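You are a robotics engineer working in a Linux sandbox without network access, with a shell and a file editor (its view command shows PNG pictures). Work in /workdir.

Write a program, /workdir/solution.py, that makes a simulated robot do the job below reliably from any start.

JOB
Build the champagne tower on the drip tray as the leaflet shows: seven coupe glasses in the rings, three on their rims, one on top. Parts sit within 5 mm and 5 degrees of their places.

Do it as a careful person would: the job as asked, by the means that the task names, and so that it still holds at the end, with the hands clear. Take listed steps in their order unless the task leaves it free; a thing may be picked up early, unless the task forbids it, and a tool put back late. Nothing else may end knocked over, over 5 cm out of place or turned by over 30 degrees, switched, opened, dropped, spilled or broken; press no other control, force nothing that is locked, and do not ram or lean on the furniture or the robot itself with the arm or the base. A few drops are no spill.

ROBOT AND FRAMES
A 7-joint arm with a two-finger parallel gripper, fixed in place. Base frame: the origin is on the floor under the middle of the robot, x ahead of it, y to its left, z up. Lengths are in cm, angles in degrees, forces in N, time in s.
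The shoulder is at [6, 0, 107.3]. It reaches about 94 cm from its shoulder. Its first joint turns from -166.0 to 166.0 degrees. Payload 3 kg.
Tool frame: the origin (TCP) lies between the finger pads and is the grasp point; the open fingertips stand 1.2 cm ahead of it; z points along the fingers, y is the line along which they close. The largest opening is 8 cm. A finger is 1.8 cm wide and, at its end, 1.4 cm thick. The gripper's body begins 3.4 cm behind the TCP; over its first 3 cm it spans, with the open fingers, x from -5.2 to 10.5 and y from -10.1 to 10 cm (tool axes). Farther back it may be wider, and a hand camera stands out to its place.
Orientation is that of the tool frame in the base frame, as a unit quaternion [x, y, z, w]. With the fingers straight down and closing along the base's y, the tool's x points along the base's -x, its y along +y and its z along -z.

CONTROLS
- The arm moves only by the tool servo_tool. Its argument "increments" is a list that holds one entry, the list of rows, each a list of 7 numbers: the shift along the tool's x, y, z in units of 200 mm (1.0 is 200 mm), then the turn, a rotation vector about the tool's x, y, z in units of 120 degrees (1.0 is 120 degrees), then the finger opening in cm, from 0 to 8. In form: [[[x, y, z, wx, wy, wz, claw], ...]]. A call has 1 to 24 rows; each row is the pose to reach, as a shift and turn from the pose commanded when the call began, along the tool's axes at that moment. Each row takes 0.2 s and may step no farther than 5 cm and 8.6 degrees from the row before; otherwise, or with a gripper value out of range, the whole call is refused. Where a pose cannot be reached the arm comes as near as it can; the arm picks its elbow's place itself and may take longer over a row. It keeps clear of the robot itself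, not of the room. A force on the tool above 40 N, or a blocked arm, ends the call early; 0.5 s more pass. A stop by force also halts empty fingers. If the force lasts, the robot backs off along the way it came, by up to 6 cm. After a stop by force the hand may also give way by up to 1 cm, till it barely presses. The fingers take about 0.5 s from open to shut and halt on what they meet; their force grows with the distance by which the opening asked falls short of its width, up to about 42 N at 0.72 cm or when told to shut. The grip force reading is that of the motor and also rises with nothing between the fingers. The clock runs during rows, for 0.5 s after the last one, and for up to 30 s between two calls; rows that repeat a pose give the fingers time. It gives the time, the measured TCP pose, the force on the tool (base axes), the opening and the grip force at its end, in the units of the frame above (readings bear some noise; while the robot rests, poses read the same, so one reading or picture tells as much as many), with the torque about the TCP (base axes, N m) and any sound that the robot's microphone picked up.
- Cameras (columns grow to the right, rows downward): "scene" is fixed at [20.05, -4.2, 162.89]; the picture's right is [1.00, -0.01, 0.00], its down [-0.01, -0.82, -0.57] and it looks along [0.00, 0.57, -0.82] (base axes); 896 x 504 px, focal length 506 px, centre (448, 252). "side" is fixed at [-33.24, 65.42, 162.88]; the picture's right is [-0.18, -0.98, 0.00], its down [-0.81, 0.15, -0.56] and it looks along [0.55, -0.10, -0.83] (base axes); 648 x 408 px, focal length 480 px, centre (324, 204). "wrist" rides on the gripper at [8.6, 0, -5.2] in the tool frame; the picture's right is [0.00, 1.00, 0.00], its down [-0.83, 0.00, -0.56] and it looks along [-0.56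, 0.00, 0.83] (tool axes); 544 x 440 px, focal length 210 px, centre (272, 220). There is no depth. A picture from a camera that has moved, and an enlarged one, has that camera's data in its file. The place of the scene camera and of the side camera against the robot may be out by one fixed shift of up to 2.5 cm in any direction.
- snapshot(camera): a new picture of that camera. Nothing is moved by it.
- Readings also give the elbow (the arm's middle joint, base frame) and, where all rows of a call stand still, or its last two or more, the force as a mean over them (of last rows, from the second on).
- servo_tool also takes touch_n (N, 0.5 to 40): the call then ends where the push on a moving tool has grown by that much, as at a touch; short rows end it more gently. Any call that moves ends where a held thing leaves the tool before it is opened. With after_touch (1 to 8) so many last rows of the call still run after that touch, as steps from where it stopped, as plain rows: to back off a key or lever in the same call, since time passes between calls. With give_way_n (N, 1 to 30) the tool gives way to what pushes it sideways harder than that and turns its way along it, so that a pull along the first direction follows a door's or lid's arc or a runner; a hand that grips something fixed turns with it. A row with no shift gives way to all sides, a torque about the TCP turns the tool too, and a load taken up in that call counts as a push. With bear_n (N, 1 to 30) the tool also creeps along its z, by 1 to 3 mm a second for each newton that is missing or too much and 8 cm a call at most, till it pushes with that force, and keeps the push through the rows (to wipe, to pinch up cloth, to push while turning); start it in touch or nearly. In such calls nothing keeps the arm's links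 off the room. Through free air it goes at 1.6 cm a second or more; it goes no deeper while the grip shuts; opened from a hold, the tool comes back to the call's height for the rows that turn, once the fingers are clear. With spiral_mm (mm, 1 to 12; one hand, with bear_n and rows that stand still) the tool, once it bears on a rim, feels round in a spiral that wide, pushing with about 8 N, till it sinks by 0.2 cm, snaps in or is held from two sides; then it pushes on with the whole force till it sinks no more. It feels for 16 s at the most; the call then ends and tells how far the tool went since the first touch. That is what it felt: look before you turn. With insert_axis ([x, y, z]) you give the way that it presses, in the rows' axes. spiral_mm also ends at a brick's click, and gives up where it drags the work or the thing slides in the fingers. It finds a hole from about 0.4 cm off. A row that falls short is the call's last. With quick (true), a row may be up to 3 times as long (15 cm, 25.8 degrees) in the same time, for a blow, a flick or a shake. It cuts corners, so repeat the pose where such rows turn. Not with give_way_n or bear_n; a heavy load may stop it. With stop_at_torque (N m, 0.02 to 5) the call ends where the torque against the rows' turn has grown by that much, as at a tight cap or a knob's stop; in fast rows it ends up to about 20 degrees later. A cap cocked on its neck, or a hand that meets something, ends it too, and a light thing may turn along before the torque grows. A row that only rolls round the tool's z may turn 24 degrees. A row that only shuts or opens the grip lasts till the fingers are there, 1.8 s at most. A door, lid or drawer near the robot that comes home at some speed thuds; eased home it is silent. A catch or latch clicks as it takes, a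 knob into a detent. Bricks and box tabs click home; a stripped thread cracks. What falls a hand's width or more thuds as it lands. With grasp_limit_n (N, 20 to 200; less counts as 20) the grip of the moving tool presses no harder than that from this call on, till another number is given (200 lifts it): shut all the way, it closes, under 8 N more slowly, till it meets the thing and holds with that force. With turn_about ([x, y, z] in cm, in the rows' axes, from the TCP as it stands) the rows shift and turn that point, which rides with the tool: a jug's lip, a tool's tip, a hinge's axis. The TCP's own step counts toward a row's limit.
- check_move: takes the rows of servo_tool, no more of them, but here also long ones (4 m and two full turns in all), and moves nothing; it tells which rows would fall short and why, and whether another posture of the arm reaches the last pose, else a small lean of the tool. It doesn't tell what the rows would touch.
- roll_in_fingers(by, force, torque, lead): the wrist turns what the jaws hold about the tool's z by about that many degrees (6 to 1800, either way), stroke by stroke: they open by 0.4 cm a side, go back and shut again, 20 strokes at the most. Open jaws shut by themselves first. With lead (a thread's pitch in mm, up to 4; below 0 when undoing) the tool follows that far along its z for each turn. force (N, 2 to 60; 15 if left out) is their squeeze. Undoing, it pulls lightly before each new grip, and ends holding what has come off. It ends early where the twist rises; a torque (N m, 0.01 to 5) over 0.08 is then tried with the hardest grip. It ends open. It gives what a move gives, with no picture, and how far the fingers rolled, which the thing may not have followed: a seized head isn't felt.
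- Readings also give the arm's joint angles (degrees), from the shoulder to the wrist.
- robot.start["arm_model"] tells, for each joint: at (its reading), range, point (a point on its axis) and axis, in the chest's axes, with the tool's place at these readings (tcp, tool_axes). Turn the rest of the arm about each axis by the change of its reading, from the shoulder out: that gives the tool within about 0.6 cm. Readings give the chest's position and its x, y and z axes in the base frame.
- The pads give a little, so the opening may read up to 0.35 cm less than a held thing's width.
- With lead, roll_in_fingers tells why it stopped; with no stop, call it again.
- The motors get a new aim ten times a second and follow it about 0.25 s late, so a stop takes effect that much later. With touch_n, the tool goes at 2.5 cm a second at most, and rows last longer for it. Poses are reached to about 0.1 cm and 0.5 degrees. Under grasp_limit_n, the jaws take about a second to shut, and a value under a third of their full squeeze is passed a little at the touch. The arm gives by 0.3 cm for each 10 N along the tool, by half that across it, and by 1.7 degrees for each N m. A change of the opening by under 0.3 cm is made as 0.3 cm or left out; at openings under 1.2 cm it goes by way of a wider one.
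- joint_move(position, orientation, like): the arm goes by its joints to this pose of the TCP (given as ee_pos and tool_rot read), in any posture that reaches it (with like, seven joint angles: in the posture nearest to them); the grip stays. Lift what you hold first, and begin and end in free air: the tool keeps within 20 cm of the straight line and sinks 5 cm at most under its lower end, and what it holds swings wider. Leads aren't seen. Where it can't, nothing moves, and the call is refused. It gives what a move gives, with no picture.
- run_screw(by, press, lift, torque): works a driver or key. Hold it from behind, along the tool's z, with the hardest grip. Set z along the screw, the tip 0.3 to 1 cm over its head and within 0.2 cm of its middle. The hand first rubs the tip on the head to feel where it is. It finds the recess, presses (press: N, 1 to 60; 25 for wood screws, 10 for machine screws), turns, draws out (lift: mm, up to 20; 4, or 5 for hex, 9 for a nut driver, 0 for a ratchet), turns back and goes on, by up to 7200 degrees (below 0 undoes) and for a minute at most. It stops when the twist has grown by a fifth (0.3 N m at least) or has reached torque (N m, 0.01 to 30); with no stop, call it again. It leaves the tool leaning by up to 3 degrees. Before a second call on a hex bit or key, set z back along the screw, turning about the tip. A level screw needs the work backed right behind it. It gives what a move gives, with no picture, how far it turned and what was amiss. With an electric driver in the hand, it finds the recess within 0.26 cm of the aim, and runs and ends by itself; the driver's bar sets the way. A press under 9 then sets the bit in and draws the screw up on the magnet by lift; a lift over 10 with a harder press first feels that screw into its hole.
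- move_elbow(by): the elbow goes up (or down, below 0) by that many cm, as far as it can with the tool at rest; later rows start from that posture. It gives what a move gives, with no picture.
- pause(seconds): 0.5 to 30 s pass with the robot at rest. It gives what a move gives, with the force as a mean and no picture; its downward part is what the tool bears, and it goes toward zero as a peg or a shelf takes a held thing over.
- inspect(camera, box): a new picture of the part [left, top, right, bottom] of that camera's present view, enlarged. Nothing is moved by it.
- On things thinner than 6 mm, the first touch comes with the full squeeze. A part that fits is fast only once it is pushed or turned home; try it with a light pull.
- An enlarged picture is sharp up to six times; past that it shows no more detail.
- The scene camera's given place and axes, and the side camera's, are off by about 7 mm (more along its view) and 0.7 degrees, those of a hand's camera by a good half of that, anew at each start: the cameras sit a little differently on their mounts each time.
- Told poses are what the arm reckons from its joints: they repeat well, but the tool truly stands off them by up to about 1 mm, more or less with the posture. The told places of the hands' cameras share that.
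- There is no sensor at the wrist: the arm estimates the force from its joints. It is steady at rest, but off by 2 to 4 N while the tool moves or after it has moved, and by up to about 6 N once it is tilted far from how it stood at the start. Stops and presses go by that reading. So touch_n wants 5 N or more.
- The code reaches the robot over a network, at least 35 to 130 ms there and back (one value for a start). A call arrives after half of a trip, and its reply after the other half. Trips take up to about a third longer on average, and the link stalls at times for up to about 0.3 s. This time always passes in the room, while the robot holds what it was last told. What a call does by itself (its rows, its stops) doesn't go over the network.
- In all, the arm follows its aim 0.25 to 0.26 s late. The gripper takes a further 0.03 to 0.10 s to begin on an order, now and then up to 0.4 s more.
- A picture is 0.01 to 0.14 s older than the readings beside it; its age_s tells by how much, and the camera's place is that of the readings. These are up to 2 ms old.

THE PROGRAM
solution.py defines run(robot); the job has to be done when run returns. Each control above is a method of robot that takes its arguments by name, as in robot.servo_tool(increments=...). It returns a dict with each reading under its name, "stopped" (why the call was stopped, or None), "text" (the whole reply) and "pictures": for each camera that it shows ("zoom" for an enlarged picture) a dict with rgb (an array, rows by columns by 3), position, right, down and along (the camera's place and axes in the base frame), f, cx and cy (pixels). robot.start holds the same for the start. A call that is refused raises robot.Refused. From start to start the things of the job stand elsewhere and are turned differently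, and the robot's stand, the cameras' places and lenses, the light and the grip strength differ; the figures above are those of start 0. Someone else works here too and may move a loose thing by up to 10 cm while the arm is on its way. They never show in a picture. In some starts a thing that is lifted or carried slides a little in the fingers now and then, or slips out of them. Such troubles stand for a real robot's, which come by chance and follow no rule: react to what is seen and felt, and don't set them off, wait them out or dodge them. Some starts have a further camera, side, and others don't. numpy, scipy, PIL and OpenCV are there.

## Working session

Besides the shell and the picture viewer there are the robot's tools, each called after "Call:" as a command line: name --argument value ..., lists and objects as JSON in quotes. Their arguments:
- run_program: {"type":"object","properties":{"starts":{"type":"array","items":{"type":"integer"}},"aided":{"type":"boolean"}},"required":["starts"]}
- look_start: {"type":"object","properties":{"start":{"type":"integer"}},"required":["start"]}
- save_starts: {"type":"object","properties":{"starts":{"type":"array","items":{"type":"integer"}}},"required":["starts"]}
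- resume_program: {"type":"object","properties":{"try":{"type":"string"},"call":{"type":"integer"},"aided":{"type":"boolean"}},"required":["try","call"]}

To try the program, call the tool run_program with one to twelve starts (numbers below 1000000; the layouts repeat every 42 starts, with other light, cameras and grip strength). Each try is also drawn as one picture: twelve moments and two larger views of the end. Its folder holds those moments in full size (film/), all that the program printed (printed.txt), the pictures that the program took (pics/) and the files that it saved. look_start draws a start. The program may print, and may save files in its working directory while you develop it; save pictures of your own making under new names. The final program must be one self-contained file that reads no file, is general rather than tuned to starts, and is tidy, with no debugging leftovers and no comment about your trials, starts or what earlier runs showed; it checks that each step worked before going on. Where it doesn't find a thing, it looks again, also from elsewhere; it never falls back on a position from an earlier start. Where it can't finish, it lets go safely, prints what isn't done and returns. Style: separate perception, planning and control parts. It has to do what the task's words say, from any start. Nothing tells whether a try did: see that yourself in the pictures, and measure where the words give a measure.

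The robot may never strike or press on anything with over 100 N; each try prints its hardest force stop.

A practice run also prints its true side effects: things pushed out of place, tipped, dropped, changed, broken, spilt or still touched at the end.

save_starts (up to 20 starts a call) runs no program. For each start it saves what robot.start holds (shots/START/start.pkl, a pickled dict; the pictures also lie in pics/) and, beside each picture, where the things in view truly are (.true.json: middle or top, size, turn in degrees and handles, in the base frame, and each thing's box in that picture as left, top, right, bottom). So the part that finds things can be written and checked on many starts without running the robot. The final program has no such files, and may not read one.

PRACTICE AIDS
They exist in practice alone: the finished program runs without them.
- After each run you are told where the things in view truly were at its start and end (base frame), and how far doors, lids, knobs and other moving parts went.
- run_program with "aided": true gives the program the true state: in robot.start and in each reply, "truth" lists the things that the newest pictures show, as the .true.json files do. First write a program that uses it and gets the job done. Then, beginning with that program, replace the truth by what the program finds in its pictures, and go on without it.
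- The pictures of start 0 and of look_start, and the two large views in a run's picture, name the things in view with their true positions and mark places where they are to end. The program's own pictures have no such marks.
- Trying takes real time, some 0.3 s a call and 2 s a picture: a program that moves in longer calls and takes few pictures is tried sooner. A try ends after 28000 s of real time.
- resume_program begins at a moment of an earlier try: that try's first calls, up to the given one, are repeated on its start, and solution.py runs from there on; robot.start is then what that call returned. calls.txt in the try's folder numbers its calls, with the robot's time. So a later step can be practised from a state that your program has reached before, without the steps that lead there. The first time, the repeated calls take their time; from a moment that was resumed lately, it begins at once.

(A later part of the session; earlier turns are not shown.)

```bash
cd /workdir; cat runs/018_start53/dev.txt | cut -c1-230; cat runs/018_start53/printed.txt
```

```text
[47] joint_move [42.9, -57.2, -0.8, 140.4, -9.9, 63.0, -163.7]
[57] joint_move [2.2, -57.0, -1.4, 140.1, -11.1, 63.4, -163.0]
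[67] tray [32.51 41.77 74.02] 15.3 mount [-0.06 -0.19 -0.75  0.3  -0.03  0.14] leaflet [45.91 52.9  74.02] 43.0 11 loose 0 built
[67] PLAN 0 slot Grip(side=0, lean=-12) [22.63 78.24 74.02] r80 -> [32.51 41.77 74.52] psi [222. 222.] ease [0.8 1. ]
[70] joint_move [75.4, 49.2, 1.5, 45.2, 7.3, 77.1, -45.2]
[73]   see [-0.15 -0.09  0.  ] tilt 0.0 err [-0.11  0.05  0.02] tilt 0
[76]   grip 7.14 17.9 [74.1, 60.5, 4.2, 63.8, 6.4, 47.1, -47.9]
[79]   held d [ 0.01  0.04 -0.07] tilt 0.2 sup 0.80 err [-0.05  0.06 -0.08] tilt 0 w 7.14
[82]   held d [-0.02 -0.   -0.02] tilt 0.2 sup 0.93 err [-0.02  0.16 -0.09] tilt 0 w 7.14
[85]   touch True -0.09 [-1.4, -0.7, 0.2]
[88]   placed off [-0.01 -0.07  0.  ] 0.0 target err [0.01 0.17 0.02] tilt 0
[88] PLAN 1 slot Grip(side=0, lean=12) [22.26 24.47 74.02] r29 -> [30.57 34.42 74.52] psi [194. 196.] ease [0.58 0.64]
[93]   see [-0.08  0.09  0.  ] tilt 0.0 err [-0.03  0.06  0.02] tilt 0
[96]   grip 7.18 17.8 [49.1, -1.7, 8.0, 166.9, -5.3, 26.6, -7.9]
[98]   held d [-0.03  0.03 -0.01] tilt 0.4 sup 0.92 err [-0.07  0.04  0.06] tilt 0 w 7.18
[101]   held d [ 0.02 -0.03  0.04] tilt 0.4 sup 0.92 err [-0.08  0.01  0.05] tilt 0 w 7.18
[104]   touch True 0.04 [2.0, -1.9, -2.0]
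[107]   placed off [-0.05 -0.    0.  ] 0.0 target err [-0.03  0.02  0.02] tilt 0
[107] PLAN 2 slot Grip(side=0, lean=0) [21.94 62.4  74.02] r64 -> [37.91 36.42 74.52] psi [289. 291.] ease [1. 1.]
[112]   see [-0.   -0.02  0.  ] tilt 0.0 err [-0.06 -0.02  0.02] tilt 0
[115]   grip 7.03 17.1 [61.0, 37.6, 15.5, 105.3, -15.3, 38.9, -99.8]
[117]   held d [ 0.06 -0.08 -0.02] tilt 0.2 sup 1.00 err [-0.11 -0.01 -0.04] tilt 0 w 7.03
[120]   held d [-0.02 -0.04  0.01] tilt 0.4 sup 0.90 err [-0.03 -0.05 -0.04] tilt 0 w 7.03
[123]   touch True -0.03 [-1.3, 0.1, -2.0]
[126]   placed off [-0.08  0.06  0.  ] 0.0 target err [ 0.01 -0.08  0.02] tilt 0
[126] TIP 7.5 [10.02 56.48 74.02] 240.0
[145] TOWER [0, 1, 2] astray [] tray [np.True_, np.True_, np.True_]
[145]    sup 0:92/97/87 1:75/93/80 2:62/97/88 3:0/13/23 4:0/0/23 5:18/0/0 6:28/15/0 7:0/0/12 8:17/0/0 9:10/10/0 10:13/0/8
[145]    off [0.07 0.05 0.1 ]
[154] joint_move [95.4, 21.2, 3.9, 95.0, -14.4, 30.2, -159.4]
[179] joint_move [42.9, -57.1, -0.7, 140.3, -10.2, 63.0, -163.5]
[189] joint_move [2.2, -57.1, -1.4, 140.3, -10.8, 63.2, -163.0]
[203] joint_move [82.1, 21.7, 2.1, 81.7, -0.8, 76.8, 70.4]
[211] FALLEN rough [11.63 62.92 77.31] err [-0.07  0.22  0.01] tilt 85 -> tilt 83.6 err [-0.02  0.06 -0.15] tilt 85 sup [0.82 0.81 0.6  0.82 0.83 0.49 0.04 0.32 0.17 0.81 0.46 0.36]
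[211] tray [32.51 41.77 74.02] 15.3 mount [-0.06 -0.19 -0.75  0.3  -0.03  0.14] leaflet [45.91 52.9  74.02] 43.0 7 loose 3 built
[211] PLAN 3 RIGHT roll -1 Grip(side=0, lean=57) [ 9.9  58.77 76.65] r59 -> [21.94 62.38 74.02] psi [342. 339.] ease [0.49 1.  ]
[216]   see [-0.06 -0.05  0.32] tilt 85.7 err [-0.05  0.01  0.01] tilt 85
[219]   grip 7.22 17.6 [66.5, 66.2, 26.3, 59.1, -15.7, 86.3, -156.5]
[220] stop: stopped in row 15: the held thing left the tool; the commanded pose is now the measured one [16.49, 64.94, 85.71] [-1.2, 0.6, -0.9] 5.99
[220] TROUBLE in place the glass has slipped out of the fingers
[234] TOWER [0, 1, 2] astray [] tray [np.True_, np.True_, np.True_]
[234]    sup 0:95/100/82 1:80/95/92 2:55/97/97 3:0/13/22 4:0/0/18 5:23/0/13 6:25/17/0 7:0/0/10 8:17/0/15 9:10/23/0 10:10/0/0
[234]    off [0.07 0.05 0.1 ]
[267] joint_move [42.9, -57.1, -0.8, 140.3, -10.0, 63.0, -163.5]
[277] joint_move [2.1, -57.2, -1.4, 140.3, -10.9, 63.1, -163.1]
[287] joint_move [40.9, -19.7, -0.7, 145.0, -16.4, 20.9, -156.4]
[288] tray [32.51 41.77 74.02] 15.3 mount [-0.06 -0.19 -0.75  0.3  -0.03  0.14] leaflet [45.91 52.9  74.02] 43.0 8 loose 3 built
[288] PLAN 3 slot Grip(side=0, lean=0) [14.25 35.33 74.02] r36 -> [39.84 43.77 74.52] psi [178. 178.] ease [1. 1.]
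[291] joint_move [76.3, -33.5, 0.5, 149.6, 0.4, 64.0, 1.5]
[294]   see [-0.13  0.12  0.  ] tilt 0.0 err [0.02 0.05 0.02] tilt 0
[297]   grip 7.22 17.8 [73.8, 4.3, 2.9, 162.2, -2.1, 13.4, 3.7]
[299]   held d [-0.03  0.04 -0.02] tilt 0.6 sup 0.70 err [-0.    0.06 -0.02] tilt 0 w 7.22
[302]   held d [-0.03 -0.03  0.02] tilt 0.5 sup 0.75 err [0.   0.1  0.03] tilt 0 w 7.22
[305]   touch True 0.01 [-0.5, 0.2, 0.8]
[308]   placed off [-0. -0.  0.] 0.0 target err [-0.06  0.07  0.02] tilt 0
[308] PLAN 4 slot Grip(side=0, lean=0) [16.   65.16 74.02] r66 -> [34.44 49.12 74.52] psi [224. 225.] ease [1. 1.]
[313]   see [-0.08  0.11  0.  ] tilt 0.0 err [-0.08  0.07  0.02] tilt 0
[316]   grip 7.25 18.1 [76.1, 38.9, 5.7, 101.1, -5.0, 40.3, -40.6]
[317] stop: stopped in row 5: the held thing left the tool; the commanded pose is now the measured one [15.91, 65.29, 90.15] [-0.6, -1.5, -3.3] 6.03
[317] TROUBLE in place the glass has slipped out of the fingers
[329] TOWER [0, 1, 2, 3] astray [] tray [np.True_, np.True_, np.True_]
[329]    sup 0:95/98/88 1:75/95/90 2:63/95/90 3:83/100/90 4:0/0/17 5:18/0/10 6:20/13/0 7:12/15/8 8:17/0/12 9:13/27/0 10:15/12/0
[329]    off [0.07 0.05 0.1  0.  ]
[356] joint_move [78.9, -42.6, -0.3, 133.0, -9.3, 55.7, -164.4]
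[363] joint_move [42.8, -57.2, -0.9, 140.4, -9.6, 62.9, -164.1]
[373] joint_move [2.5, -57.2, -1.5, 140.3, -11.5, 63.2, -162.5]
[383] joint_move [40.8, -19.7, -0.6, 145.1, -15.8, 20.7, -157.2]
[384] tray [32.51 41.77 74.02] 15.3 mount [-0.06 -0.19 -0.75  0.3  -0.03  0.14] leaflet [45.91 52.9  74.02] 43.0 7 loose 4 built
[384] PLAN 4 slot Grip(side=0, lean=0) [16.04 65.18 74.02] r66 -> [34.44 49.12 74.52] psi [224. 225.] ease [1. 1.]
[389]   see [-0.08  0.09  0.  ] tilt 0.0 err [-0.05  0.07  0.02] tilt 0
[392]   grip 7.22 18.0 [61.1, 41.4, 22.2, 100.6, -21.7, 42.3, -30.7]
[394]   held d [-0.05  0.03 -0.07] tilt 0.0 sup 0.93 err [-0.09  0.12 -0.08] tilt 0 w 7.22
[397]   held d [ 0.02 -0.08  0.01] tilt 0.3 sup 0.88 err [-0.03  0.05 -0.07] tilt 0 w 7.22
[400]   touch True -0.05 [0.1, -0.6, -0.3]
[403]   placed off [0.02 0.05 0.  ] 0.0 target err [-0.06  0.02  0.02] tilt 0
[403] TIP 6.252249800393589 [12.83 46.02 74.02] 240.0
[406] joint_move [80.7, -19.9, 2.2, 141.7, -5.6, 47.4, 26.4]
[422] TOWER [0, 1, 2, 3, 4] astray [] tray [np.True_, np.True_, np.True_]
[422]    sup 0:95/100/87 1:78/97/93 2:68/95/97 3:80/98/90 4:100/85/97 5:20/0/12 6:28/17/0 7:10/22/0 8:8/0/0 9:7/22/0 10:18/8/0
[422]    off [0.07 0.05 0.1  0.   0.05]
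[455] joint_move [42.9, -57.0, -0.7, 140.1, -10.0, 63.3, -163.9]
[462] joint_move [7.5, -28.7, 1.3, 123.4, -7.6, 51.0, -165.2]
[475] joint_move [39.2, -19.9, 1.0, 145.4, -15.4, 20.4, -157.1]
[487] FALLEN rough [17.1  51.57 77.86] err [0.6  0.37 0.56] tilt 85 -> tilt 83.9 err [-0.02 -0.   -0.1 ] tilt 85 sup [0.81 0.46 0.82 0.82 0.68 0.81 0.81 0.38 0.76 0.59 0.15 0.38]
[487] tray [32.51 41.77 74.02] 15.3 mount [-0.06 -0.19 -0.75  0.3  -0.03  0.14] leaflet [45.91 52.9  74.02] 43.0 5 loose 5 built
[487] PLAN 5 RIGHT roll 2 Grip(side=0, lean=-35) [14.16 47.49 76.74] r48 -> [15.95 65.27 74.02] psi [162. 164.] ease [0.3 1. ]
[491] joint_move [72.3, 36.0, -1.2, 66.3, 14.3, 125.0, 14.9]
[494]   see [ 0.03  0.21 -0.58] tilt 80.2 err [ 0.01  0.16 -0.39] tilt 85
[497]   grip 7.07 17.8 [73.4, 53.2, -0.9, 81.6, 12.7, 89.0, 8.2]
[500]   held d [-0.4  -0.64 -0.11] tilt 5.3 sup 0.65 err [-0.01 -0.02 -0.01] tilt 5 w 7.07
[500] TROUBLE in place the glass sits too crooked in the fingers
[506] joint_move [56.4, -11.0, 1.0, 123.7, 0.6, 67.3, 69.5]
[514] TOWER [0, 1, 2, 3, 4] astray [] tray [np.True_, np.True_, np.True_]
[514]    sup 0:93/98/92 1:73/95/87 2:62/95/93 3:78/100/92 4:100/80/100 5:17/0/13 6:23/17/15 7:12/18/0 8:15/0/12 9:10/30/0 10:10/13/0
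[514]    off [0.07 0.05 0.1  0.   0.05]
[547] joint_move [43.0, -57.2, -1.0, 140.3, -9.9, 63.1, -163.8]
[557] joint_move [2.2, -57.2, -1.3, 140.2, -11.0, 63.4, -162.8]
[567] tray [32.51 41.77 74.02] 15.3 mount [-0.06 -0.19 -0.75  0.3  -0.03  0.14] leaflet [45.91 52.9  74.02] 43.0 6 loose 5 built
[567] PLAN 5 slot Grip(side=0, lean=0) [15.57 64.55 74.02] r65 -> [27.11 47.12 74.52] psi [273. 274.] ease [1. 1.]
[570] joint_move [79.4, 18.1, 2.7, 92.9, -1.2, 69.0, -92.9]
[573]   see [-0.07  0.02  0.  ] tilt 0.0 err [ 0.   -0.03  0.02] tilt 0
[576]   grip 7.22 17.9 [78.6, 37.7, 3.2, 103.3, -2.6, 38.9, -91.5]
[578]   held d [ 0.05  0.02 -0.02] tilt 0.6 sup 1.00 err [-0.09 -0.   -0.04] tilt 1 w 7.22
[581]   held d [ 0.01  0.05 -0.06] tilt 0.5 sup 0.98 err [-0.07  0.    0.  ] tilt 1 w 7.22
[584]   touch True -0.08 [-1.5, -0.9, -0.1]
[587]   placed off [-0.07  0.    0.  ] 0.0 target err [0.01 0.02 0.02] tilt 0
[587] PLAN 6 slot Grip(side=1, lean=0) [38.83 22.3  74.02] r40 -> [25.17 39.77 74.52] psi [222. 222.] ease [1. 1.]
[592]   see [-0.09  0.08  0.  ] tilt 0.0 err [0.04 0.08 0.02] tilt 0
[595]   grip 0.44 17.8 [38.7, 5.0, -4.3, 161.9, -28.8, 9.3, -17.2]
[597]   held d [-0.05  0.09 -0.03] tilt 0.4 sup 0.68 err [ 0.05  0.1  -0.06] tilt 0 w 0.44
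[600]   held d [-0.01  0.03  0.01] tilt 0.6 sup 0.63 err [0.06 0.04 0.01] tilt 0 w 0.44
[603]   touch True -0.01 [-1.4, 1.3, 0.8]
[606]   placed off [-0.07 -0.05  0.  ] 0.0 target err [0.07 0.17 0.02] tilt 0
[616] TOWER [0, 1, 2, 3, 4, 5, 6] astray [] tray [np.True_, np.True_, np.True_]
[616]    sup 0:90/93/82 1:78/97/92 2:65/95/98 3:82/98/88 4:100/80/93 5:100/70/73 6:100/75/82 7:0/20/0 8:13/12/22 9:8/12/0 10:17/12/10
[616]    off [0.07 0.05 0.1  0.   0.05 0.07 0.08]
[616] TIP 7.5 [-1.52 53.16 74.02] 210.0
[629] joint_move [56.2, -11.0, 1.4, 123.8, 0.2, 67.0, 69.7]
[637] TOWER [0, 1, 2, 3, 4, 5, 6] astray [] tray [np.True_, np.True_, np.True_]
[637]    sup 0:95/95/83 1:73/98/83 2:65/95/88 3:82/100/97 4:100/80/90 5:100/77/67 6:100/77/77 7:0/22/10 8:15/10/25 9:8/12/0 10:15/12/12
[637]    off [0.07 0.05 0.1  0.   0.05 0.07 0.08]
[670] joint_move [43.0, -57.1, -0.9, 140.2, -10.0, 63.1, -163.6]
[680] joint_move [2.1, -57.1, -1.3, 140.1, -10.9, 63.4, -162.9]
[690] joint_move [40.4, -19.8, -0.3, 145.3, -16.3, 20.5, -156.9]
[702] FALLEN rough [ 3.91 56.78 77.31] err [0.41 0.08 0.01] tilt 85 -> tilt 84.8 err [-0.01 -0.04 -0.04] tilt 85 sup [0.73 0.29 0.71 0.73 0.62 0.73 0.47 0.26 0.51 0.18 0.18 0.28]
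[702] tray [32.51 41.77 74.02] 15.3 mount [-0.06 -0.19 -0.75  0.3  -0.03  0.14] leaflet [45.91 52.9  74.02] 43.0 3 loose 7 built
[702] PLAN 7 RIGHT roll 1 Grip(side=0, lean=-35) [-0.15 54.22 76.86] r55 -> [10.02 56.48 74.02] psi [125. 194.] ease [0.29 1.  ]
[708]   see [ 0.21  0.1  -0.64] tilt 80.6 err [ 0.17  0.03 -0.35] tilt 85
[711]   grip 7.03 18.4 [63.0, 52.8, 20.5, 89.0, 16.4, 73.6, 36.5]
[714]   held d [-0.6   2.51  0.63] tilt 17.1 sup 0.72 err [-0.31  1.62  0.59] tilt 5 w 7.03
[717]   held d [-0.01  0.06 -0.01] tilt 0.7 sup 0.68 err [-0.36  1.73  0.09] tilt 22 w 7.03
[719]   touch False 0.84 [-0.9, 0.1, -2.3]
[721]   held d [-0.03  0.06 -0.01] tilt 1.0 sup 0.65 err [-0.34  1.78  0.05] tilt 22 w 7.03
[723]   touch False 0.82 [-1.6, -0.1, -1.5]
[725]   held d [-0.03  0.04  0.05] tilt 1.5 sup 0.68 err [-0.39  1.81  0.1 ] tilt 22 w 7.03
[727]   touch False 0.85 [-2.8, -1.3, -2.3]
[727] TROUBLE in place the glass does not sit down in its place
[733] joint_move [55.8, -11.1, 1.7, 123.8, 0.4, 67.3, 69.5]
[741] TOWER [0, 1, 2, 3, 4, 5, 6] astray [] tray [np.True_, np.True_, np.True_]
[741]    sup 0:88/93/82 1:78/97/87 2:60/95/93 3:78/98/93 4:100/75/92 5:100/60/68 6:100/77/77 7:12/18/0 8:8/10/23 9:8/10/0 10:12/10/15
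[741]    off [0.07 0.05 0.1  0.   0.05 0.07 0.08]
[774] joint_move [42.9, -57.1, -0.8, 140.3, -10.0, 63.2, -163.7]
[781] joint_move [7.9, -28.7, 0.9, 123.4, -7.5, 51.0, -165.6]
[794] joint_move [41.0, -19.7, -0.8, 145.1, -17.5, 20.9, -155.6]
[795] tray [32.51 41.77 74.02] 15.3 mount [-0.06 -0.19 -0.75  0.3  -0.03  0.14] leaflet [45.91 52.9  74.02] 43.0 4 loose 7 built
[795] PLAN 7 slot Grip(side=0, lean=0) [46.59 27.01 74.02] r49 -> [36.75 40.65 83.32] psi [226. 227.] ease [1. 1.]
[800]   see [-0.06  0.07  0.  ] tilt 0.0 err [-0.07  0.08  0.02] tilt 0
[803]   grip 7.22 18.6 [22.8, 18.0, 9.9, 139.3, -7.5, 23.2, -41.0]
[805]   held d [-0.04  0.03 -0.07] tilt 0.6 sup 0.92 err [-0.    0.08 -0.05] tilt 0 w 7.22
[808]   held d [-0.06 -0.    0.06] tilt 0.5 sup 0.95 err [-0.08  0.08 -0.03] tilt 0 w 7.22
[811]   touch True 0.01 [0.7, -1.5, -0.4]
[814]   placed off [-0.03 -0.06  0.  ] 0.0 target err [-0.05  0.15  0.02] tilt 0
[814] PLAN 8 slot Grip(side=0, lean=0) [53.28 34.95 74.02] r59 -> [31.35 46.   83.32] psi [224. 224.] ease [1. 1.]
[819]   see [-0.03  0.04  0.  ] tilt 0.0 err [-0.05  0.09  0.02] tilt 0
[822]   grip 7.1 17.7 [24.3, 29.9, 11.9, 118.5, -10.9, 32.5, -36.0]
[825]   held d [-0.06  0.06 -0.07] tilt 0.2 sup 1.00 err [-0.06  0.09 -0.02] tilt 0 w 7.1
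[828]   held d [ 0.06 -0.01  0.03] tilt 0.5 sup 0.97 err [-0.03  0.05  0.03] tilt 0 w 7.1
[831]   touch True -0.01 [0.3, 0.7, 1.1]
[834]   placed off [-0.   -0.03  0.  ] 0.0 target err [-0.05  0.1   0.02] tilt 0
[834] TIP 7.5 [10.82 52.8  74.02] 345.0
[854] TOWER [0, 1, 2, 3, 4, 5, 6, 7, 8] astray [] tray [np.True_, np.True_, np.True_]
[854]    sup 0:55/58/25 1:77/97/75 2:55/78/42 3:58/62/73 4:65/58/77 5:82/55/32 6:100/82/72 7:73/92/87 8:83/73/87 9:18/23/13 10:15/25/15
[854]    off [0.07 0.05 0.1  0.   0.05 0.07 0.08 0.06 0.03]
[878] joint_move [56.2, -14.7, 0.1, 110.9, -8.3, 49.7, -165.1]
[885] joint_move [85.3, -57.2, -0.2, 140.5, -9.4, 62.7, -164.3]
[889] joint_move [42.9, -57.0, -0.8, 140.0, -10.0, 63.5, -163.6]
[899] joint_move [2.2, -57.2, -1.4, 140.3, -11.0, 63.1, -163.1]
[920] FALLEN rough [ 4.34 54.23 77.31] err [0.04 0.23 0.01] tilt 85 -> tilt 85.3 err [ 0.01  0.06 -0.19] tilt 85 sup [0.66 0.63 0.66 0.67 0.67 0.66 0.24 0.11 0.21 0.66 0.27 0.47]
[920] tray [32.51 41.77 74.02] 15.3 mount [-0.06 -0.19 -0.75  0.3  -0.03  0.14] leaflet [45.91 52.9  74.02] 43.0 1 loose 9 built
[920] PLAN 9 RIGHT roll -6 Grip(side=0, lean=-45) [ 8.57 53.01 76.75] r53 -> [15.5  64.57 74.02] psi [248. 244.] ease [0.26 0.7 ]
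[925]   see [-0.   -0.06  0.06] tilt 85.6 err [ 0.02  0.04 -0.16] tilt 85
[928]   grip 7.03 17.6 [76.6, 44.8, 32.4, 107.9, -63.5, 73.6, -15.8]
[931]   held d [-0.16  0.1   0.04] tilt 1.2 sup 0.50 err [-0.15  0.09  0.03] tilt 0 w 7.03
[934]   held d [ 0.01 -0.05 -0.01] tilt 0.9 sup 0.48 err [-0.16  0.04  0.04] tilt 0 w 7.03
[937]   touch True 0.04 [0.5, 1.4, -1.4]
[940]   placed off [ 0.23 -0.1   0.  ] 0.0 target err [-0.1   0.07  0.02] tilt 0
[940] PLAN 9 slot Grip(side=0, lean=0) [44.88  6.39 74.02] r39 -> [29.42 38.65 83.32] psi [171. 171.] ease [0.99 1.  ]
[943] joint_move [8.8, -27.6, 0.4, 145.0, 0.4, 62.7, 9.1]
[946]   see [-0.08  0.01  0.  ] tilt 0.0 err [0.01 0.   0.02] tilt 0
[949]   grip 7.22 17.5 [8.8, 7.5, 0.4, 156.9, -1.2, 15.7, 10.4]
[952]   held d [ 0.03  0.02 -0.01] tilt 0.5 sup 0.83 err [0.   0.1  0.03] tilt 0 w 7.22
[955]   held d [ 0.01  0.05 -0.  ] tilt 0.6 sup 0.80 err [-0.02  0.12 -0.01] tilt 0 w 7.22
[958]   touch True -0.04 [1.6, 0.6, 0.1]
[961]   placed off [-0.   -0.02  0.  ] 0.0 target err [0.02 0.15 0.02] tilt 0
[971] TOWER [0, 1, 2, 3, 4, 5, 6, 9] astray [array([37.21, 39.81, 83.32])] tray [np.True_, np.True_, np.True_]
< truncated lines 186-229 >
...w 7.18
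[1340]   held d [-2.11  1.27  0.54] tilt 17.0 sup 0.83 err [-0.14 -0.02 -0.02] tilt 18 w 7.1
[1343]   touch True -0.06 [1.0, -1.6, 1.9]
[1346]   placed off [-0.02  0.01  0.  ] 0.0 target err [-0.05 -0.05  0.02] tilt 0
[1346] PLAN 9 slot Grip(side=0, lean=0) [15.61 64.64 74.02] r65 -> [31.35 46.   83.32] psi [223. 224.] ease [1. 1.]
[1349] joint_move [81.4, 18.4, 0.2, 92.5, -0.2, 69.2, -43.6]
[1352]   see [-0.05 -0.08  0.  ] tilt 0.0 err [-0.04  0.06  0.02] tilt 0
[1355]   grip 7.22 18.4 [80.7, 37.6, 1.0, 103.3, -0.9, 38.9, -43.0]
[1358]   held d [ 0.01  0.06 -0.02] tilt 0.5 sup 0.97 err [-0.08  0.07 -0.05] tilt 1 w 7.22
[1360] stop: stopped in row 9: the held thing left the tool; the commanded pose is now the measured one [31.39, 46.43, 95.56] [0.4, -3.0, -0.1] 5.99
[1360] TROUBLE in place the glass has slipped out of the fingers
[1372] TOWER [0, 1, 2, 3, 4, 5, 6, 7] astray [array([29.22, 38.07, 83.32]), array([31.22, 46.22, 83.32])] tray [np.True_, np.True_, np.True_]
[1372]    sup 0:30/37/18 1:47/72/53 2:57/75/48 3:42/60/70 4:35/43/78 5:77/48/33 6:80/47/35 7:63/88/93 8:75/63/58 9:85/90/70 10:12/17/22
[1372]    off [0.07 0.05 0.1  0.   0.05 0.07 0.08 0.02]
[1405] joint_move [43.0, -57.2, -0.9, 140.3, -9.9, 62.9, -163.6]
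[1415] joint_move [2.1, -57.1, -1.3, 140.2, -11.0, 63.3, -163.0]
[1434] joint_move [-7.1, 23.0, 1.6, 79.8, -0.6, 77.3, -149.7]
[1436] FALLEN rough [75.9  -3.32 78.71] err [ 38.   -39.82  -0.19] tilt 0 -> None sup [0.03 0.04 0.11 0.05 0.01 0.14 0.02 0.02 0.07 0.05 0.04 0.11]
[1446] FALLEN rough [ 65.31 -11.14  78.32] err [ 27.41 -47.64  -0.58] tilt 0 -> None sup [0. 0. 0. 0. 0. 0. 0. 0. 0. 0. 0. 0.]
[1450] joint_move [43.1, -26.3, 1.8, 138.0, 0.6, 68.2, 69.5]
[1457] joint_move [45.1, -26.3, 0.0, 138.2, 0.1, 68.1, -149.8]
[1459] FALLEN rough [33.27 32.93 77.86] err [ 2.67 -1.47 -1.04] tilt 0 -> None sup [0.16 0.21 0.15 0.18 0.18 0.1  0.18 0.21 0.17 0.18 0.17 0.09]
[1468] joint_move [95.3, 21.0, 4.0, 95.4, -14.5, 29.6, -159.6]
[1493] joint_move [40.6, -59.4, 0.4, 147.4, -8.5, 58.0, -164.6]
[1503] joint_move [2.4, -59.4, -1.9, 147.2, -11.8, 58.7, -162.1]
[1513] joint_move [41.0, -19.7, -1.0, 145.0, -17.1, 20.9, -155.9]
[1524] FALLEN rough [75.9  -3.32 78.71] err [ 38.   -39.82  -0.19] tilt 0 -> None sup [0.13 0.03 0.17 0.06 0.01 0.14 0.02 0.06 0.1  0.02 0.03 0.15]
[1534] FALLEN rough [35.19 52.97 77.86] err [ 0.69  3.87 -1.04] tilt 0 -> None sup [0.18 0.07 0.17 0.18 0.1  0.21 0.16 0.13 0.12 0.16 0.03 0.19]
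[1544] joint_move [63.1, 23.2, 2.6, 79.4, -1.1, 77.5, -149.5]
[1546] FALLEN rough [41.58 76.92 78.71] err [ 7.08 27.82 -0.19] tilt 0 -> None sup [0.22 0.14 0.07 0.14 0.11 0.11 0.11 0.09 0.11 0.1  0.06 0.14]
[1546] tray [32.51 41.77 74.02] 15.3 mount [-0.06 -0.19 -0.75  0.3  -0.03  0.14] leaflet [45.91 52.9  74.02] 43.0 2 loose 8 built
[1546] PLAN 8 slot Grip(side=0, lean=0) [31.22 46.22 83.32] r53 -> [31.35 46.   83.32] psi [224. 224.] ease [1. 1.]
[1551]   see [0.08 0.01 0.  ] tilt 0.0 err [0.01 0.03 0.02] tilt 0
[1551] PLAN 9 slot Grip(side=0, lean=0) [29.22 38.07 83.32] r45 -> [29.42 38.65 83.32] psi [171. 171.] ease [1. 1.]
[1556]   see [0.03 0.11 0.  ] tilt 0.0 err [-0.05  0.07  0.02] tilt 0
[1558] TROUBLE in pick the fingers met something above the glass
[1571] TOWER [0, 1, 2, 3, 4, 5, 6, 7, 8] astray [array([29.21, 38.08, 83.32])] tray [np.True_, np.True_, np.True_]
[1571]    sup 0:38/40/20 1:50/73/50 2:57/75/43 3:47/58/72 4:37/48/73 5:75/42/32 6:80/45/40 7:72/88/92 8:82/60/58 9:90/90/77 10:12/18/20
[1571]    off [0.07 0.05 0.1  0.   0.05 0.07 0.08 0.02 0.23]
[1604] joint_move [42.9, -57.1, -0.8, 140.2, -10.1, 63.1, -163.4]
[1611] joint_move [11.0, -28.6, -1.4, 123.1, -9.5, 51.5, -164.2]
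[1634] FALLEN rough [ 63.45 -11.15  77.86] err [ 25.55 -47.65  -1.04] tilt 0 -> None sup [0. 0. 0. 0. 0. 0. 0. 0. 0. 0. 0. 0.]
[1637] joint_move [71.0, -23.5, 0.1, 135.7, 0.1, 67.7, 70.0]
[1644] joint_move [70.9, -23.5, 0.3, 135.7, 0.0, 67.8, -150.0]
[1646] FALLEN rough [23.81 40.17 78.32] err [-1.29  0.57 -0.58] tilt 0 -> None sup [0.23 0.2  0.12 0.13 0.16 0.16 0.18 0.14 0.18 0.11 0.18 0.19]
[1679] joint_move [40.6, -59.2, 0.3, 147.1, -8.3, 58.3, -164.8]
[1689] joint_move [1.8, -59.4, -1.5, 147.2, -11.4, 58.5, -162.3]
[1710] FALLEN rough [75.9  -3.32 78.71] err [ 38.   -39.82  -0.19] tilt 0 -> None sup [0.02 0.03 0.14 0.03 0.02 0.14 0.   0.06 0.07 0.03 0.02 0.07]
[1720] FALLEN rough [35.19 52.97 77.86] err [ 0.69  3.77 -1.04] tilt 0 -> None sup [0.19 0.07 0.19 0.15 0.12 0.21 0.14 0.12 0.14 0.1  0.03 0.19]
[1730] FALLEN rough [78.   -3.83 78.32] err [ 40.1  -40.33  -0.58] tilt 0 -> None sup [0.   0.   0.   0.03 0.03 0.01 0.04 0.03 0.03 0.   0.   0.  ]
[1730] tray [32.51 41.77 74.02] 15.3 mount [-0.06 -0.19 -0.75  0.3  -0.03  0.14] leaflet [45.91 52.9  74.02] 43.0 1 loose 9 built
[1730] PLAN 9 slot Grip(side=0, lean=0) [29.21 38.08 83.32] r45 -> [29.42 38.65 83.32] psi [341. 341.] ease [1. 1.]
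[1733] joint_move [58.1, -17.8, 0.4, 136.5, 0.2, 61.3, -161.6]
[1736]   see [0.03 0.02 0.  ] tilt 0.0 err [-0.05 -0.    0.02] tilt 0
[1739]   grip 7.03 18.1 [57.4, -1.6, 1.3, 147.2, 0.0, 34.6, -161.4]
[1741]   held d [-0.03  0.02 -0.  ] tilt 0.4 sup 0.97 err [-0.06  0.03  0.03] tilt 0 w 7.03
[1744]   held d [-0.01 -0.02 -0.01] tilt 0.3 sup 0.78 err [-0.05 -0.06 -0.  ] tilt 0 w 7.03
[1747]   touch True -0.01 [-0.3, -1.3, -0.4]
[1750]   placed off [0.01 0.01 0.  ] 0.0 target err [-0.08 -0.05  0.02] tilt 0
[1761] TOWER [0, 1, 2, 3, 4, 5, 6, 7, 8, 9] astray [] tray [np.True_, np.True_, np.True_]
[1761]    sup 0:23/32/27 1:50/70/60 2:63/75/48 3:53/63/73 4:38/45/75 5:75/47/28 6:78/52/35 7:62/92/92 8:80/62/63 9:88/98/78 10:17/17/25
[1761]    off [0.07 0.05 0.1  0.   0.05 0.07 0.08 0.02 0.23 0.01]
[1771] TOWER [0, 1, 2, 3, 4, 5, 6, 7, 8, 9] astray [] tray [np.True_, np.True_, np.True_]
[1771]    sup 0:27/33/28 1:52/73/57 2:65/75/50 3:48/65/70 4:38/47/78 5:75/47/25 6:77/55/40 7:65/87/87 8:77/67/68 9:93/98/82 10:15/15/22
[1771]    off [0.07 0.05 0.1  0.   0.05 0.07 0.08 0.02 0.23 0.01]
[1780] joint_move [95.2, 21.0, 4.0, 95.2, -14.0, 29.9, -160.1]
[1805] joint_move [43.4, -57.0, -0.9, 140.1, -10.6, 63.4, -163.1]
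[1812] joint_move [10.6, -28.5, -1.2, 123.0, -9.3, 51.6, -164.7]
[1836] FALLEN rough [ 65.31 -11.14  78.32] err [ 27.41 -47.64  -0.58] tilt 0 -> None sup [0. 0. 0. 0. 0. 0. 0. 0. 0. 0. 0. 0.]
[1839] joint_move [67.6, -9.1, 1.3, 134.7, -16.0, 20.4, -156.8]
[1870] joint_move [40.2, -59.3, 0.5, 147.3, -8.0, 58.1, -165.2]
[1880] joint_move [1.6, -59.4, -1.4, 147.2, -11.1, 58.7, -162.4]
[1890] joint_move [40.7, -19.8, -0.6, 145.1, -16.5, 20.8, -156.5]
[1900] joint_move [63.2, 22.9, 3.2, 79.9, -1.1, 77.0, -149.5]
[1902] FALLEN rough [41.36 77.33 78.32] err [ 6.86 28.13 -0.58] tilt 0 -> None sup [0.16 0.1  0.19 0.17 0.07 0.14 0.12 0.1  0.09 0.07 0.12 0.07]
[1906] joint_move [-5.1, 23.0, -0.5, 79.8, -0.1, 77.2, 70.1]
[1914] FALLEN rough [75.98 -3.08 78.71] err [ 38.08 -39.58  -0.19] tilt 0 -> None sup [0.12 0.1  0.08 0.02 0.04 0.09 0.02 0.01 0.07 0.03 0.03 0.11]
[1925] FALLEN rough [ 65.31 -11.14  78.32] err [ 27.41 -47.64  -0.58] tilt 0 -> None sup [0. 0. 0. 0. 0. 0. 0. 0. 0. 0. 0. 0.]
[1925] tray [32.51 41.77 74.02] 15.3 mount [-0.06 -0.19 -0.75  0.3  -0.03  0.14] leaflet [45.91 52.9  74.02] 43.0 0 loose 10 built
[1927] joint_move [55.5, -11.2, 2.0, 123.8, 0.3, 67.2, 69.5]
[1935] TOWER [0, 1, 2, 3, 4, 5, 6, 7, 8, 9] astray [] tray [np.True_, np.True_, np.True_]
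[1935]    sup 0:32/30/30 1:53/72/52 2:58/75/42 3:52/60/70 4:35/40/72 5:77/52/27 6:77/57/45 7:62/90/90 8:77/63/68 9:90/95/82 10:12/15/22
[1935]    off [0.07 0.05 0.1  0.   0.05 0.07 0.08 0.02 0.23 0.01]
[1968] joint_move [42.9, -57.1, -0.8, 140.2, -10.0, 63.0, -163.5]
[1978] joint_move [2.4, -57.1, -1.5, 140.2, -11.1, 63.5, -162.6]
[1998] FALLEN rough [65.02 -8.78 77.86] err [ 27.12 -45.28  -1.04] tilt 0 -> None sup [0. 0. 0. 0. 0. 0. 0. 0. 0. 0. 0. 0.]
[2008] FALLEN rough [75.98 -3.08 78.71] err [ 38.08 -39.58  -0.19] tilt 0 -> None sup [0.1  0.03 0.06 0.06 0.02 0.02 0.03 0.01 0.07 0.02 0.03 0.01]
[2011] joint_move [67.8, -9.2, 1.2, 134.7, -15.5, 20.4, -157.1]
[2042] joint_move [40.2, -59.5, 0.5, 147.4, -8.0, 58.0, -164.9]
[2052] joint_move [1.8, -59.4, -1.5, 147.3, -11.3, 58.5, -162.2]
[2062] joint_move [39.4, -19.6, 0.7, 145.2, -15.8, 20.5, -156.9]
[2074] FALLEN rough [75.98 -3.08 78.71] err [ 38.08 -39.58  -0.19] tilt 0 -> None sup [0.03 0.12 0.14 0.02 0.04 0.16 0.01 0.01 0.14 0.04 0.03 0.23]
[2082] joint_move [62.8, 23.1, 2.9, 79.5, -1.4, 77.5, -149.2]
[2084] FALLEN rough [41.58 76.92 78.71] err [ 7.08 27.72 -0.19] tilt 0 -> None sup [0.21 0.12 0.11 0.09 0.12 0.09 0.11 0.08 0.09 0.1  0.13 0.17]
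[2087] joint_move [-1.9, 23.0, -0.9, 79.8, 0.3, 77.1, 69.7]
[2095] FALLEN rough [77.06 -3.43 78.71] err [ 39.16 -39.93  -0.19] tilt 0 -> None sup [0.04 0.05 0.03 0.08 0.03 0.03 0.04 0.04 0.04 0.04 0.   0.  ]
[2095] tray [32.51 41.77 74.02] 15.3 mount [-0.06 -0.19 -0.75  0.3  -0.03  0.14] leaflet [45.91 52.9  74.02] 43.0 0 loose 10 built
[2098] joint_move [56.0, -11.0, 1.5, 123.7, 0.3, 67.3, 69.7]
[2106] TOWER [0, 1, 2, 3, 4, 5, 6, 7, 8, 9] astray [] tray [np.True_, np.True_, np.True_]
[2106]    sup 0:25/35/27 1:50/75/55 2:58/75/52 3:52/62/70 4:30/45/73 5:75/48/25 6:80/57/43 7:63/90/92 8:83/67/65 9:93/93/82 10:22/18/22
[2106]    off [0.07 0.05 0.1  0.   0.05 0.07 0.08 0.02 0.23 0.01]
[2139] joint_move [42.9, -57.0, -0.7, 140.1, -9.9, 63.4, -163.8]
[2146] joint_move [7.9, -28.7, 0.9, 123.5, -7.8, 50.8, -165.2]
[2159] joint_move [40.6, -19.7, -0.4, 145.0, -16.5, 21.0, -156.6]
[2171] FALLEN rough [75.98 -3.08 78.71] err [ 38.08 -39.58  -0.19] tilt 0 -> None sup [0.11 0.09 0.08 0.01 0.03 0.09 0.08 0.03 0.07 0.03 0.03 0.16]
[2181] FALLEN rough [ 65.31 -10.74  78.32] err [ 27.41 -47.24  -0.58] tilt 0 -> None sup [0. 0. 0. 0. 0. 0. 0. 0. 0. 0. 0. 0.]
[2184] joint_move [67.5, -9.1, 1.4, 134.4, -15.6, 20.9, -157.1]
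[2215] joint_move [40.1, -59.3, 0.5, 147.3, -7.9, 58.0, -165.0]
[2225] joint_move [1.7, -59.4, -1.3, 147.2, -11.3, 58.4, -162.3]
[2235] joint_move [40.8, -19.7, -0.6, 145.0, -17.1, 20.9, -155.9]
[2246] FALLEN rough [75.9  -3.32 78.71] err [ 38.   -39.82  -0.19] tilt 0 -> None sup [0.05 0.02 0.16 0.02 0.07 0.14 0.03 0.06 0.07 0.04 0.08 0.17]
[2255] joint_move [62.5, 23.1, 3.2, 79.6, -1.2, 77.2, -149.1]
[2257] FALLEN rough [41.58 76.92 78.71] err [ 7.08 27.72 -0.19] tilt 0 -> None sup [0.19 0.14 0.08 0.18 0.1  0.09 0.08 0.11 0.06 0.07 0.19 0.14]
[2268] FALLEN rough [35.19 52.97 77.86] err [ 0.69  3.77 -1.04] tilt 0 -> None sup [0.2  0.1  0.16 0.16 0.12 0.18 0.12 0.09 0.11 0.12 0.04 0.19]
[2268] tray [32.51 41.77 74.02] 15.3 mount [-0.06 -0.19 -0.75  0.3  -0.03  0.14] leaflet [45.91 52.9  74.02] 43.0 0 loose 10 built
[2278] TOWER [0, 1, 2, 3, 4, 5, 6, 7, 8, 9] astray [] tray [np.True_, np.True_, np.True_]
[2278]    sup 0:18/35/27 1:53/72/47 2:50/75/47 3:47/63/72 4:38/43/72 5:77/43/22 6:80/48/42 7:63/90/93 8:75/65/67 9:92/97/77 10:15/17/22
[2278]    off [0.07 0.05 0.1  0.   0.05 0.07 0.08 0.02 0.23 0.01]
[2311] joint_move [43.1, -57.2, -1.0, 140.3, -10.0, 62.9, -163.7]
[2321] joint_move [2.1, -57.2, -1.3, 140.3, -11.0, 63.2, -163.0]
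[2331] joint_move [40.7, -19.8, -0.5, 145.0, -16.7, 21.0, -156.4]
[2342] FALLEN rough [ 63.45 -11.15  77.86] err [ 25.55 -47.65  -1.04] tilt 0 -> None sup [0. 0. 0. 0. 0. 0. 0. 0. 0. 0. 0. 0.]
[2353] FALLEN rough [75.9  -3.32 78.71] err [ 38.   -39.82  -0.19] tilt 0 -> None sup [0.03 0.02 0.11 0.02 0.04 0.12 0.06 0.01 0.09 0.02 0.02 0.06]
[2356] joint_move [67.9, -9.2, 1.0, 134.5, -15.5, 20.8, -157.4]
[2387] joint_move [40.2, -59.3, 0.4, 147.3, -8.1, 58.0, -164.9]
[2397] joint_move [1.8, -59.4, -1.4, 147.2, -11.4, 58.7, -162.0]
[2407] joint_move [40.3, -19.8, -0.1, 145.1, -17.0, 20.9, -156.0]
[2419] FALLEN rough [75.9  -3.32 78.71] err [ 38.   -39.82  -0.19] tilt 0 -> None sup [0.03 0.04 0.16 0.04 0.01 0.14 0.01 0.04 0.07 0.03 0.02 0.03]
[2428] joint_move [62.5, 23.2, 3.3, 79.4, -1.1, 77.6, -149.1]
[2430] FALLEN rough [41.58 76.92 78.71] err [ 7.08 27.72 -0.19] tilt 0 -> None sup [0.21 0.12 0.07 0.18 0.09 0.09 0.08 0.08 0.09 0.09 0.16 0.15]
[2433] joint_move [-2.2, 22.9, -0.6, 79.9, 0.5, 77.0, 69.8]
[2441] FALLEN rough [77.06 -3.43 78.71] err [ 39.16 -39.93  -0.19] tilt 0 -> None sup [0.07 0.04 0.04 0.04 0.07 0.04 0.02 0.02 0.04 0.03 0.03 0.  ]
[2441] tray [32.51 41.77 74.02] 15.3 mount [-0.06 -0.19 -0.75  0.3  -0.03  0.14] leaflet [45.91 52.9  74.02] 43.0 0 loose 10 built
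[2444] joint_move [56.3, -11.3, 1.3, 124.0, 0.2, 66.9, 69.6]
[2452] TOWER [0, 1, 2, 3, 4, 5, 6, 7, 8, 9] astray [] tray [np.True_, np.True_, np.True_]
[2452]    sup 0:28/35/28 1:53/77/57 2:52/77/50 3:43/68/72 4:35/43/75 5:77/48/25 6:77/50/40 7:65/92/88 8:77/67/68 9:93/97/85 10:17/15/22
[2452]    off [0.07 0.05 0.1  0.   0.05 0.07 0.08 0.02 0.23 0.01]
[2485] joint_move [42.8, -57.0, -0.9, 140.2, -9.7, 63.0, -164.0]
[2495] joint_move [2.2, -57.2, -1.4, 140.2, -11.1, 63.3, -162.9]
[2505] joint_move [40.5, -19.8, -0.4, 145.2, -16.7, 20.4, -156.2]
[2516] FALLEN rough [ 65.31 -10.74  78.32] err [ 27.41 -47.24  -0.58] tilt 0 -> None sup [0. 0. 0. 0. 0. 0. 0. 0. 0. 0. 0. 0.]
[2519] joint_move [67.1, -9.2, 1.8, 134.6, -15.7, 20.7, -157.1]
[2550] joint_move [41.2, -59.3, 0.0, 147.2, -9.2, 58.3, -164.0]
[2560] joint_move [1.6, -59.4, -1.4, 147.3, -11.1, 58.4, -162.5]
[2570] joint_move [40.5, -19.8, -0.3, 145.1, -16.5, 20.8, -156.6]
[2581] FALLEN rough [75.98 -3.08 78.71] err [ 38.08 -39.58  -0.19] tilt 0 -> None sup [0.03 0.02 0.09 0.02 0.01 0.2  0.08 0.01 0.13 0.04 0.16 0.24]
[2590] joint_move [62.7, 22.9, 3.0, 80.0, -1.0, 77.0, -149.7]
[2592] FALLEN rough [41.58 76.92 78.71] err [ 7.08 27.72 -0.19] tilt 0 -> None sup [0.22 0.11 0.08 0.14 0.09 0.08 0.07 0.04 0.08 0.18 0.11 0.15]
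[2595] joint_move [-2.1, 23.0, -0.7, 79.8, 0.2, 77.4, 69.9]
[2603] FALLEN rough [77.06 -3.43 78.71] err [ 39.16 -39.93  -0.19] tilt 0 -> None sup [0.03 0.01 0.04 0.02 0.   0.04 0.   0.01 0.   0.02 0.01 0.  ]
[2603] tray [32.51 41.77 74.02] 15.3 mount [-0.06 -0.19 -0.75  0.3  -0.03  0.14] leaflet [45.91 52.9  74.02] 43.0 0 loose 10 built
[2603] real 2672 s
Looking round again: the glass has slipped out of the fingers.
Looking round again: the glass has slipped out of the fingers.
Looking round again: the glass sits too crooked in the fingers.
Looking round again: the glass does not sit down in its place.
Looking round again: the tower is not as it was built.
Looking round again: the fingers met something above the glass.
Looking round again: the glass has slipped out of the fingers.
Looking round again: the fingers met something above the glass.
Looking round again: no glass can be brought to the next place.
Looking round again: no glass can be brought to the next place.
Looking round again: no glass can be brought to the next place.
Looking round again: no glass can be brought to the next place.
Looking round again: no glass can be brought to the next place.
Not done: no glass can be brought to the next place; 10 of 11 glasses stand in the tower.
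```

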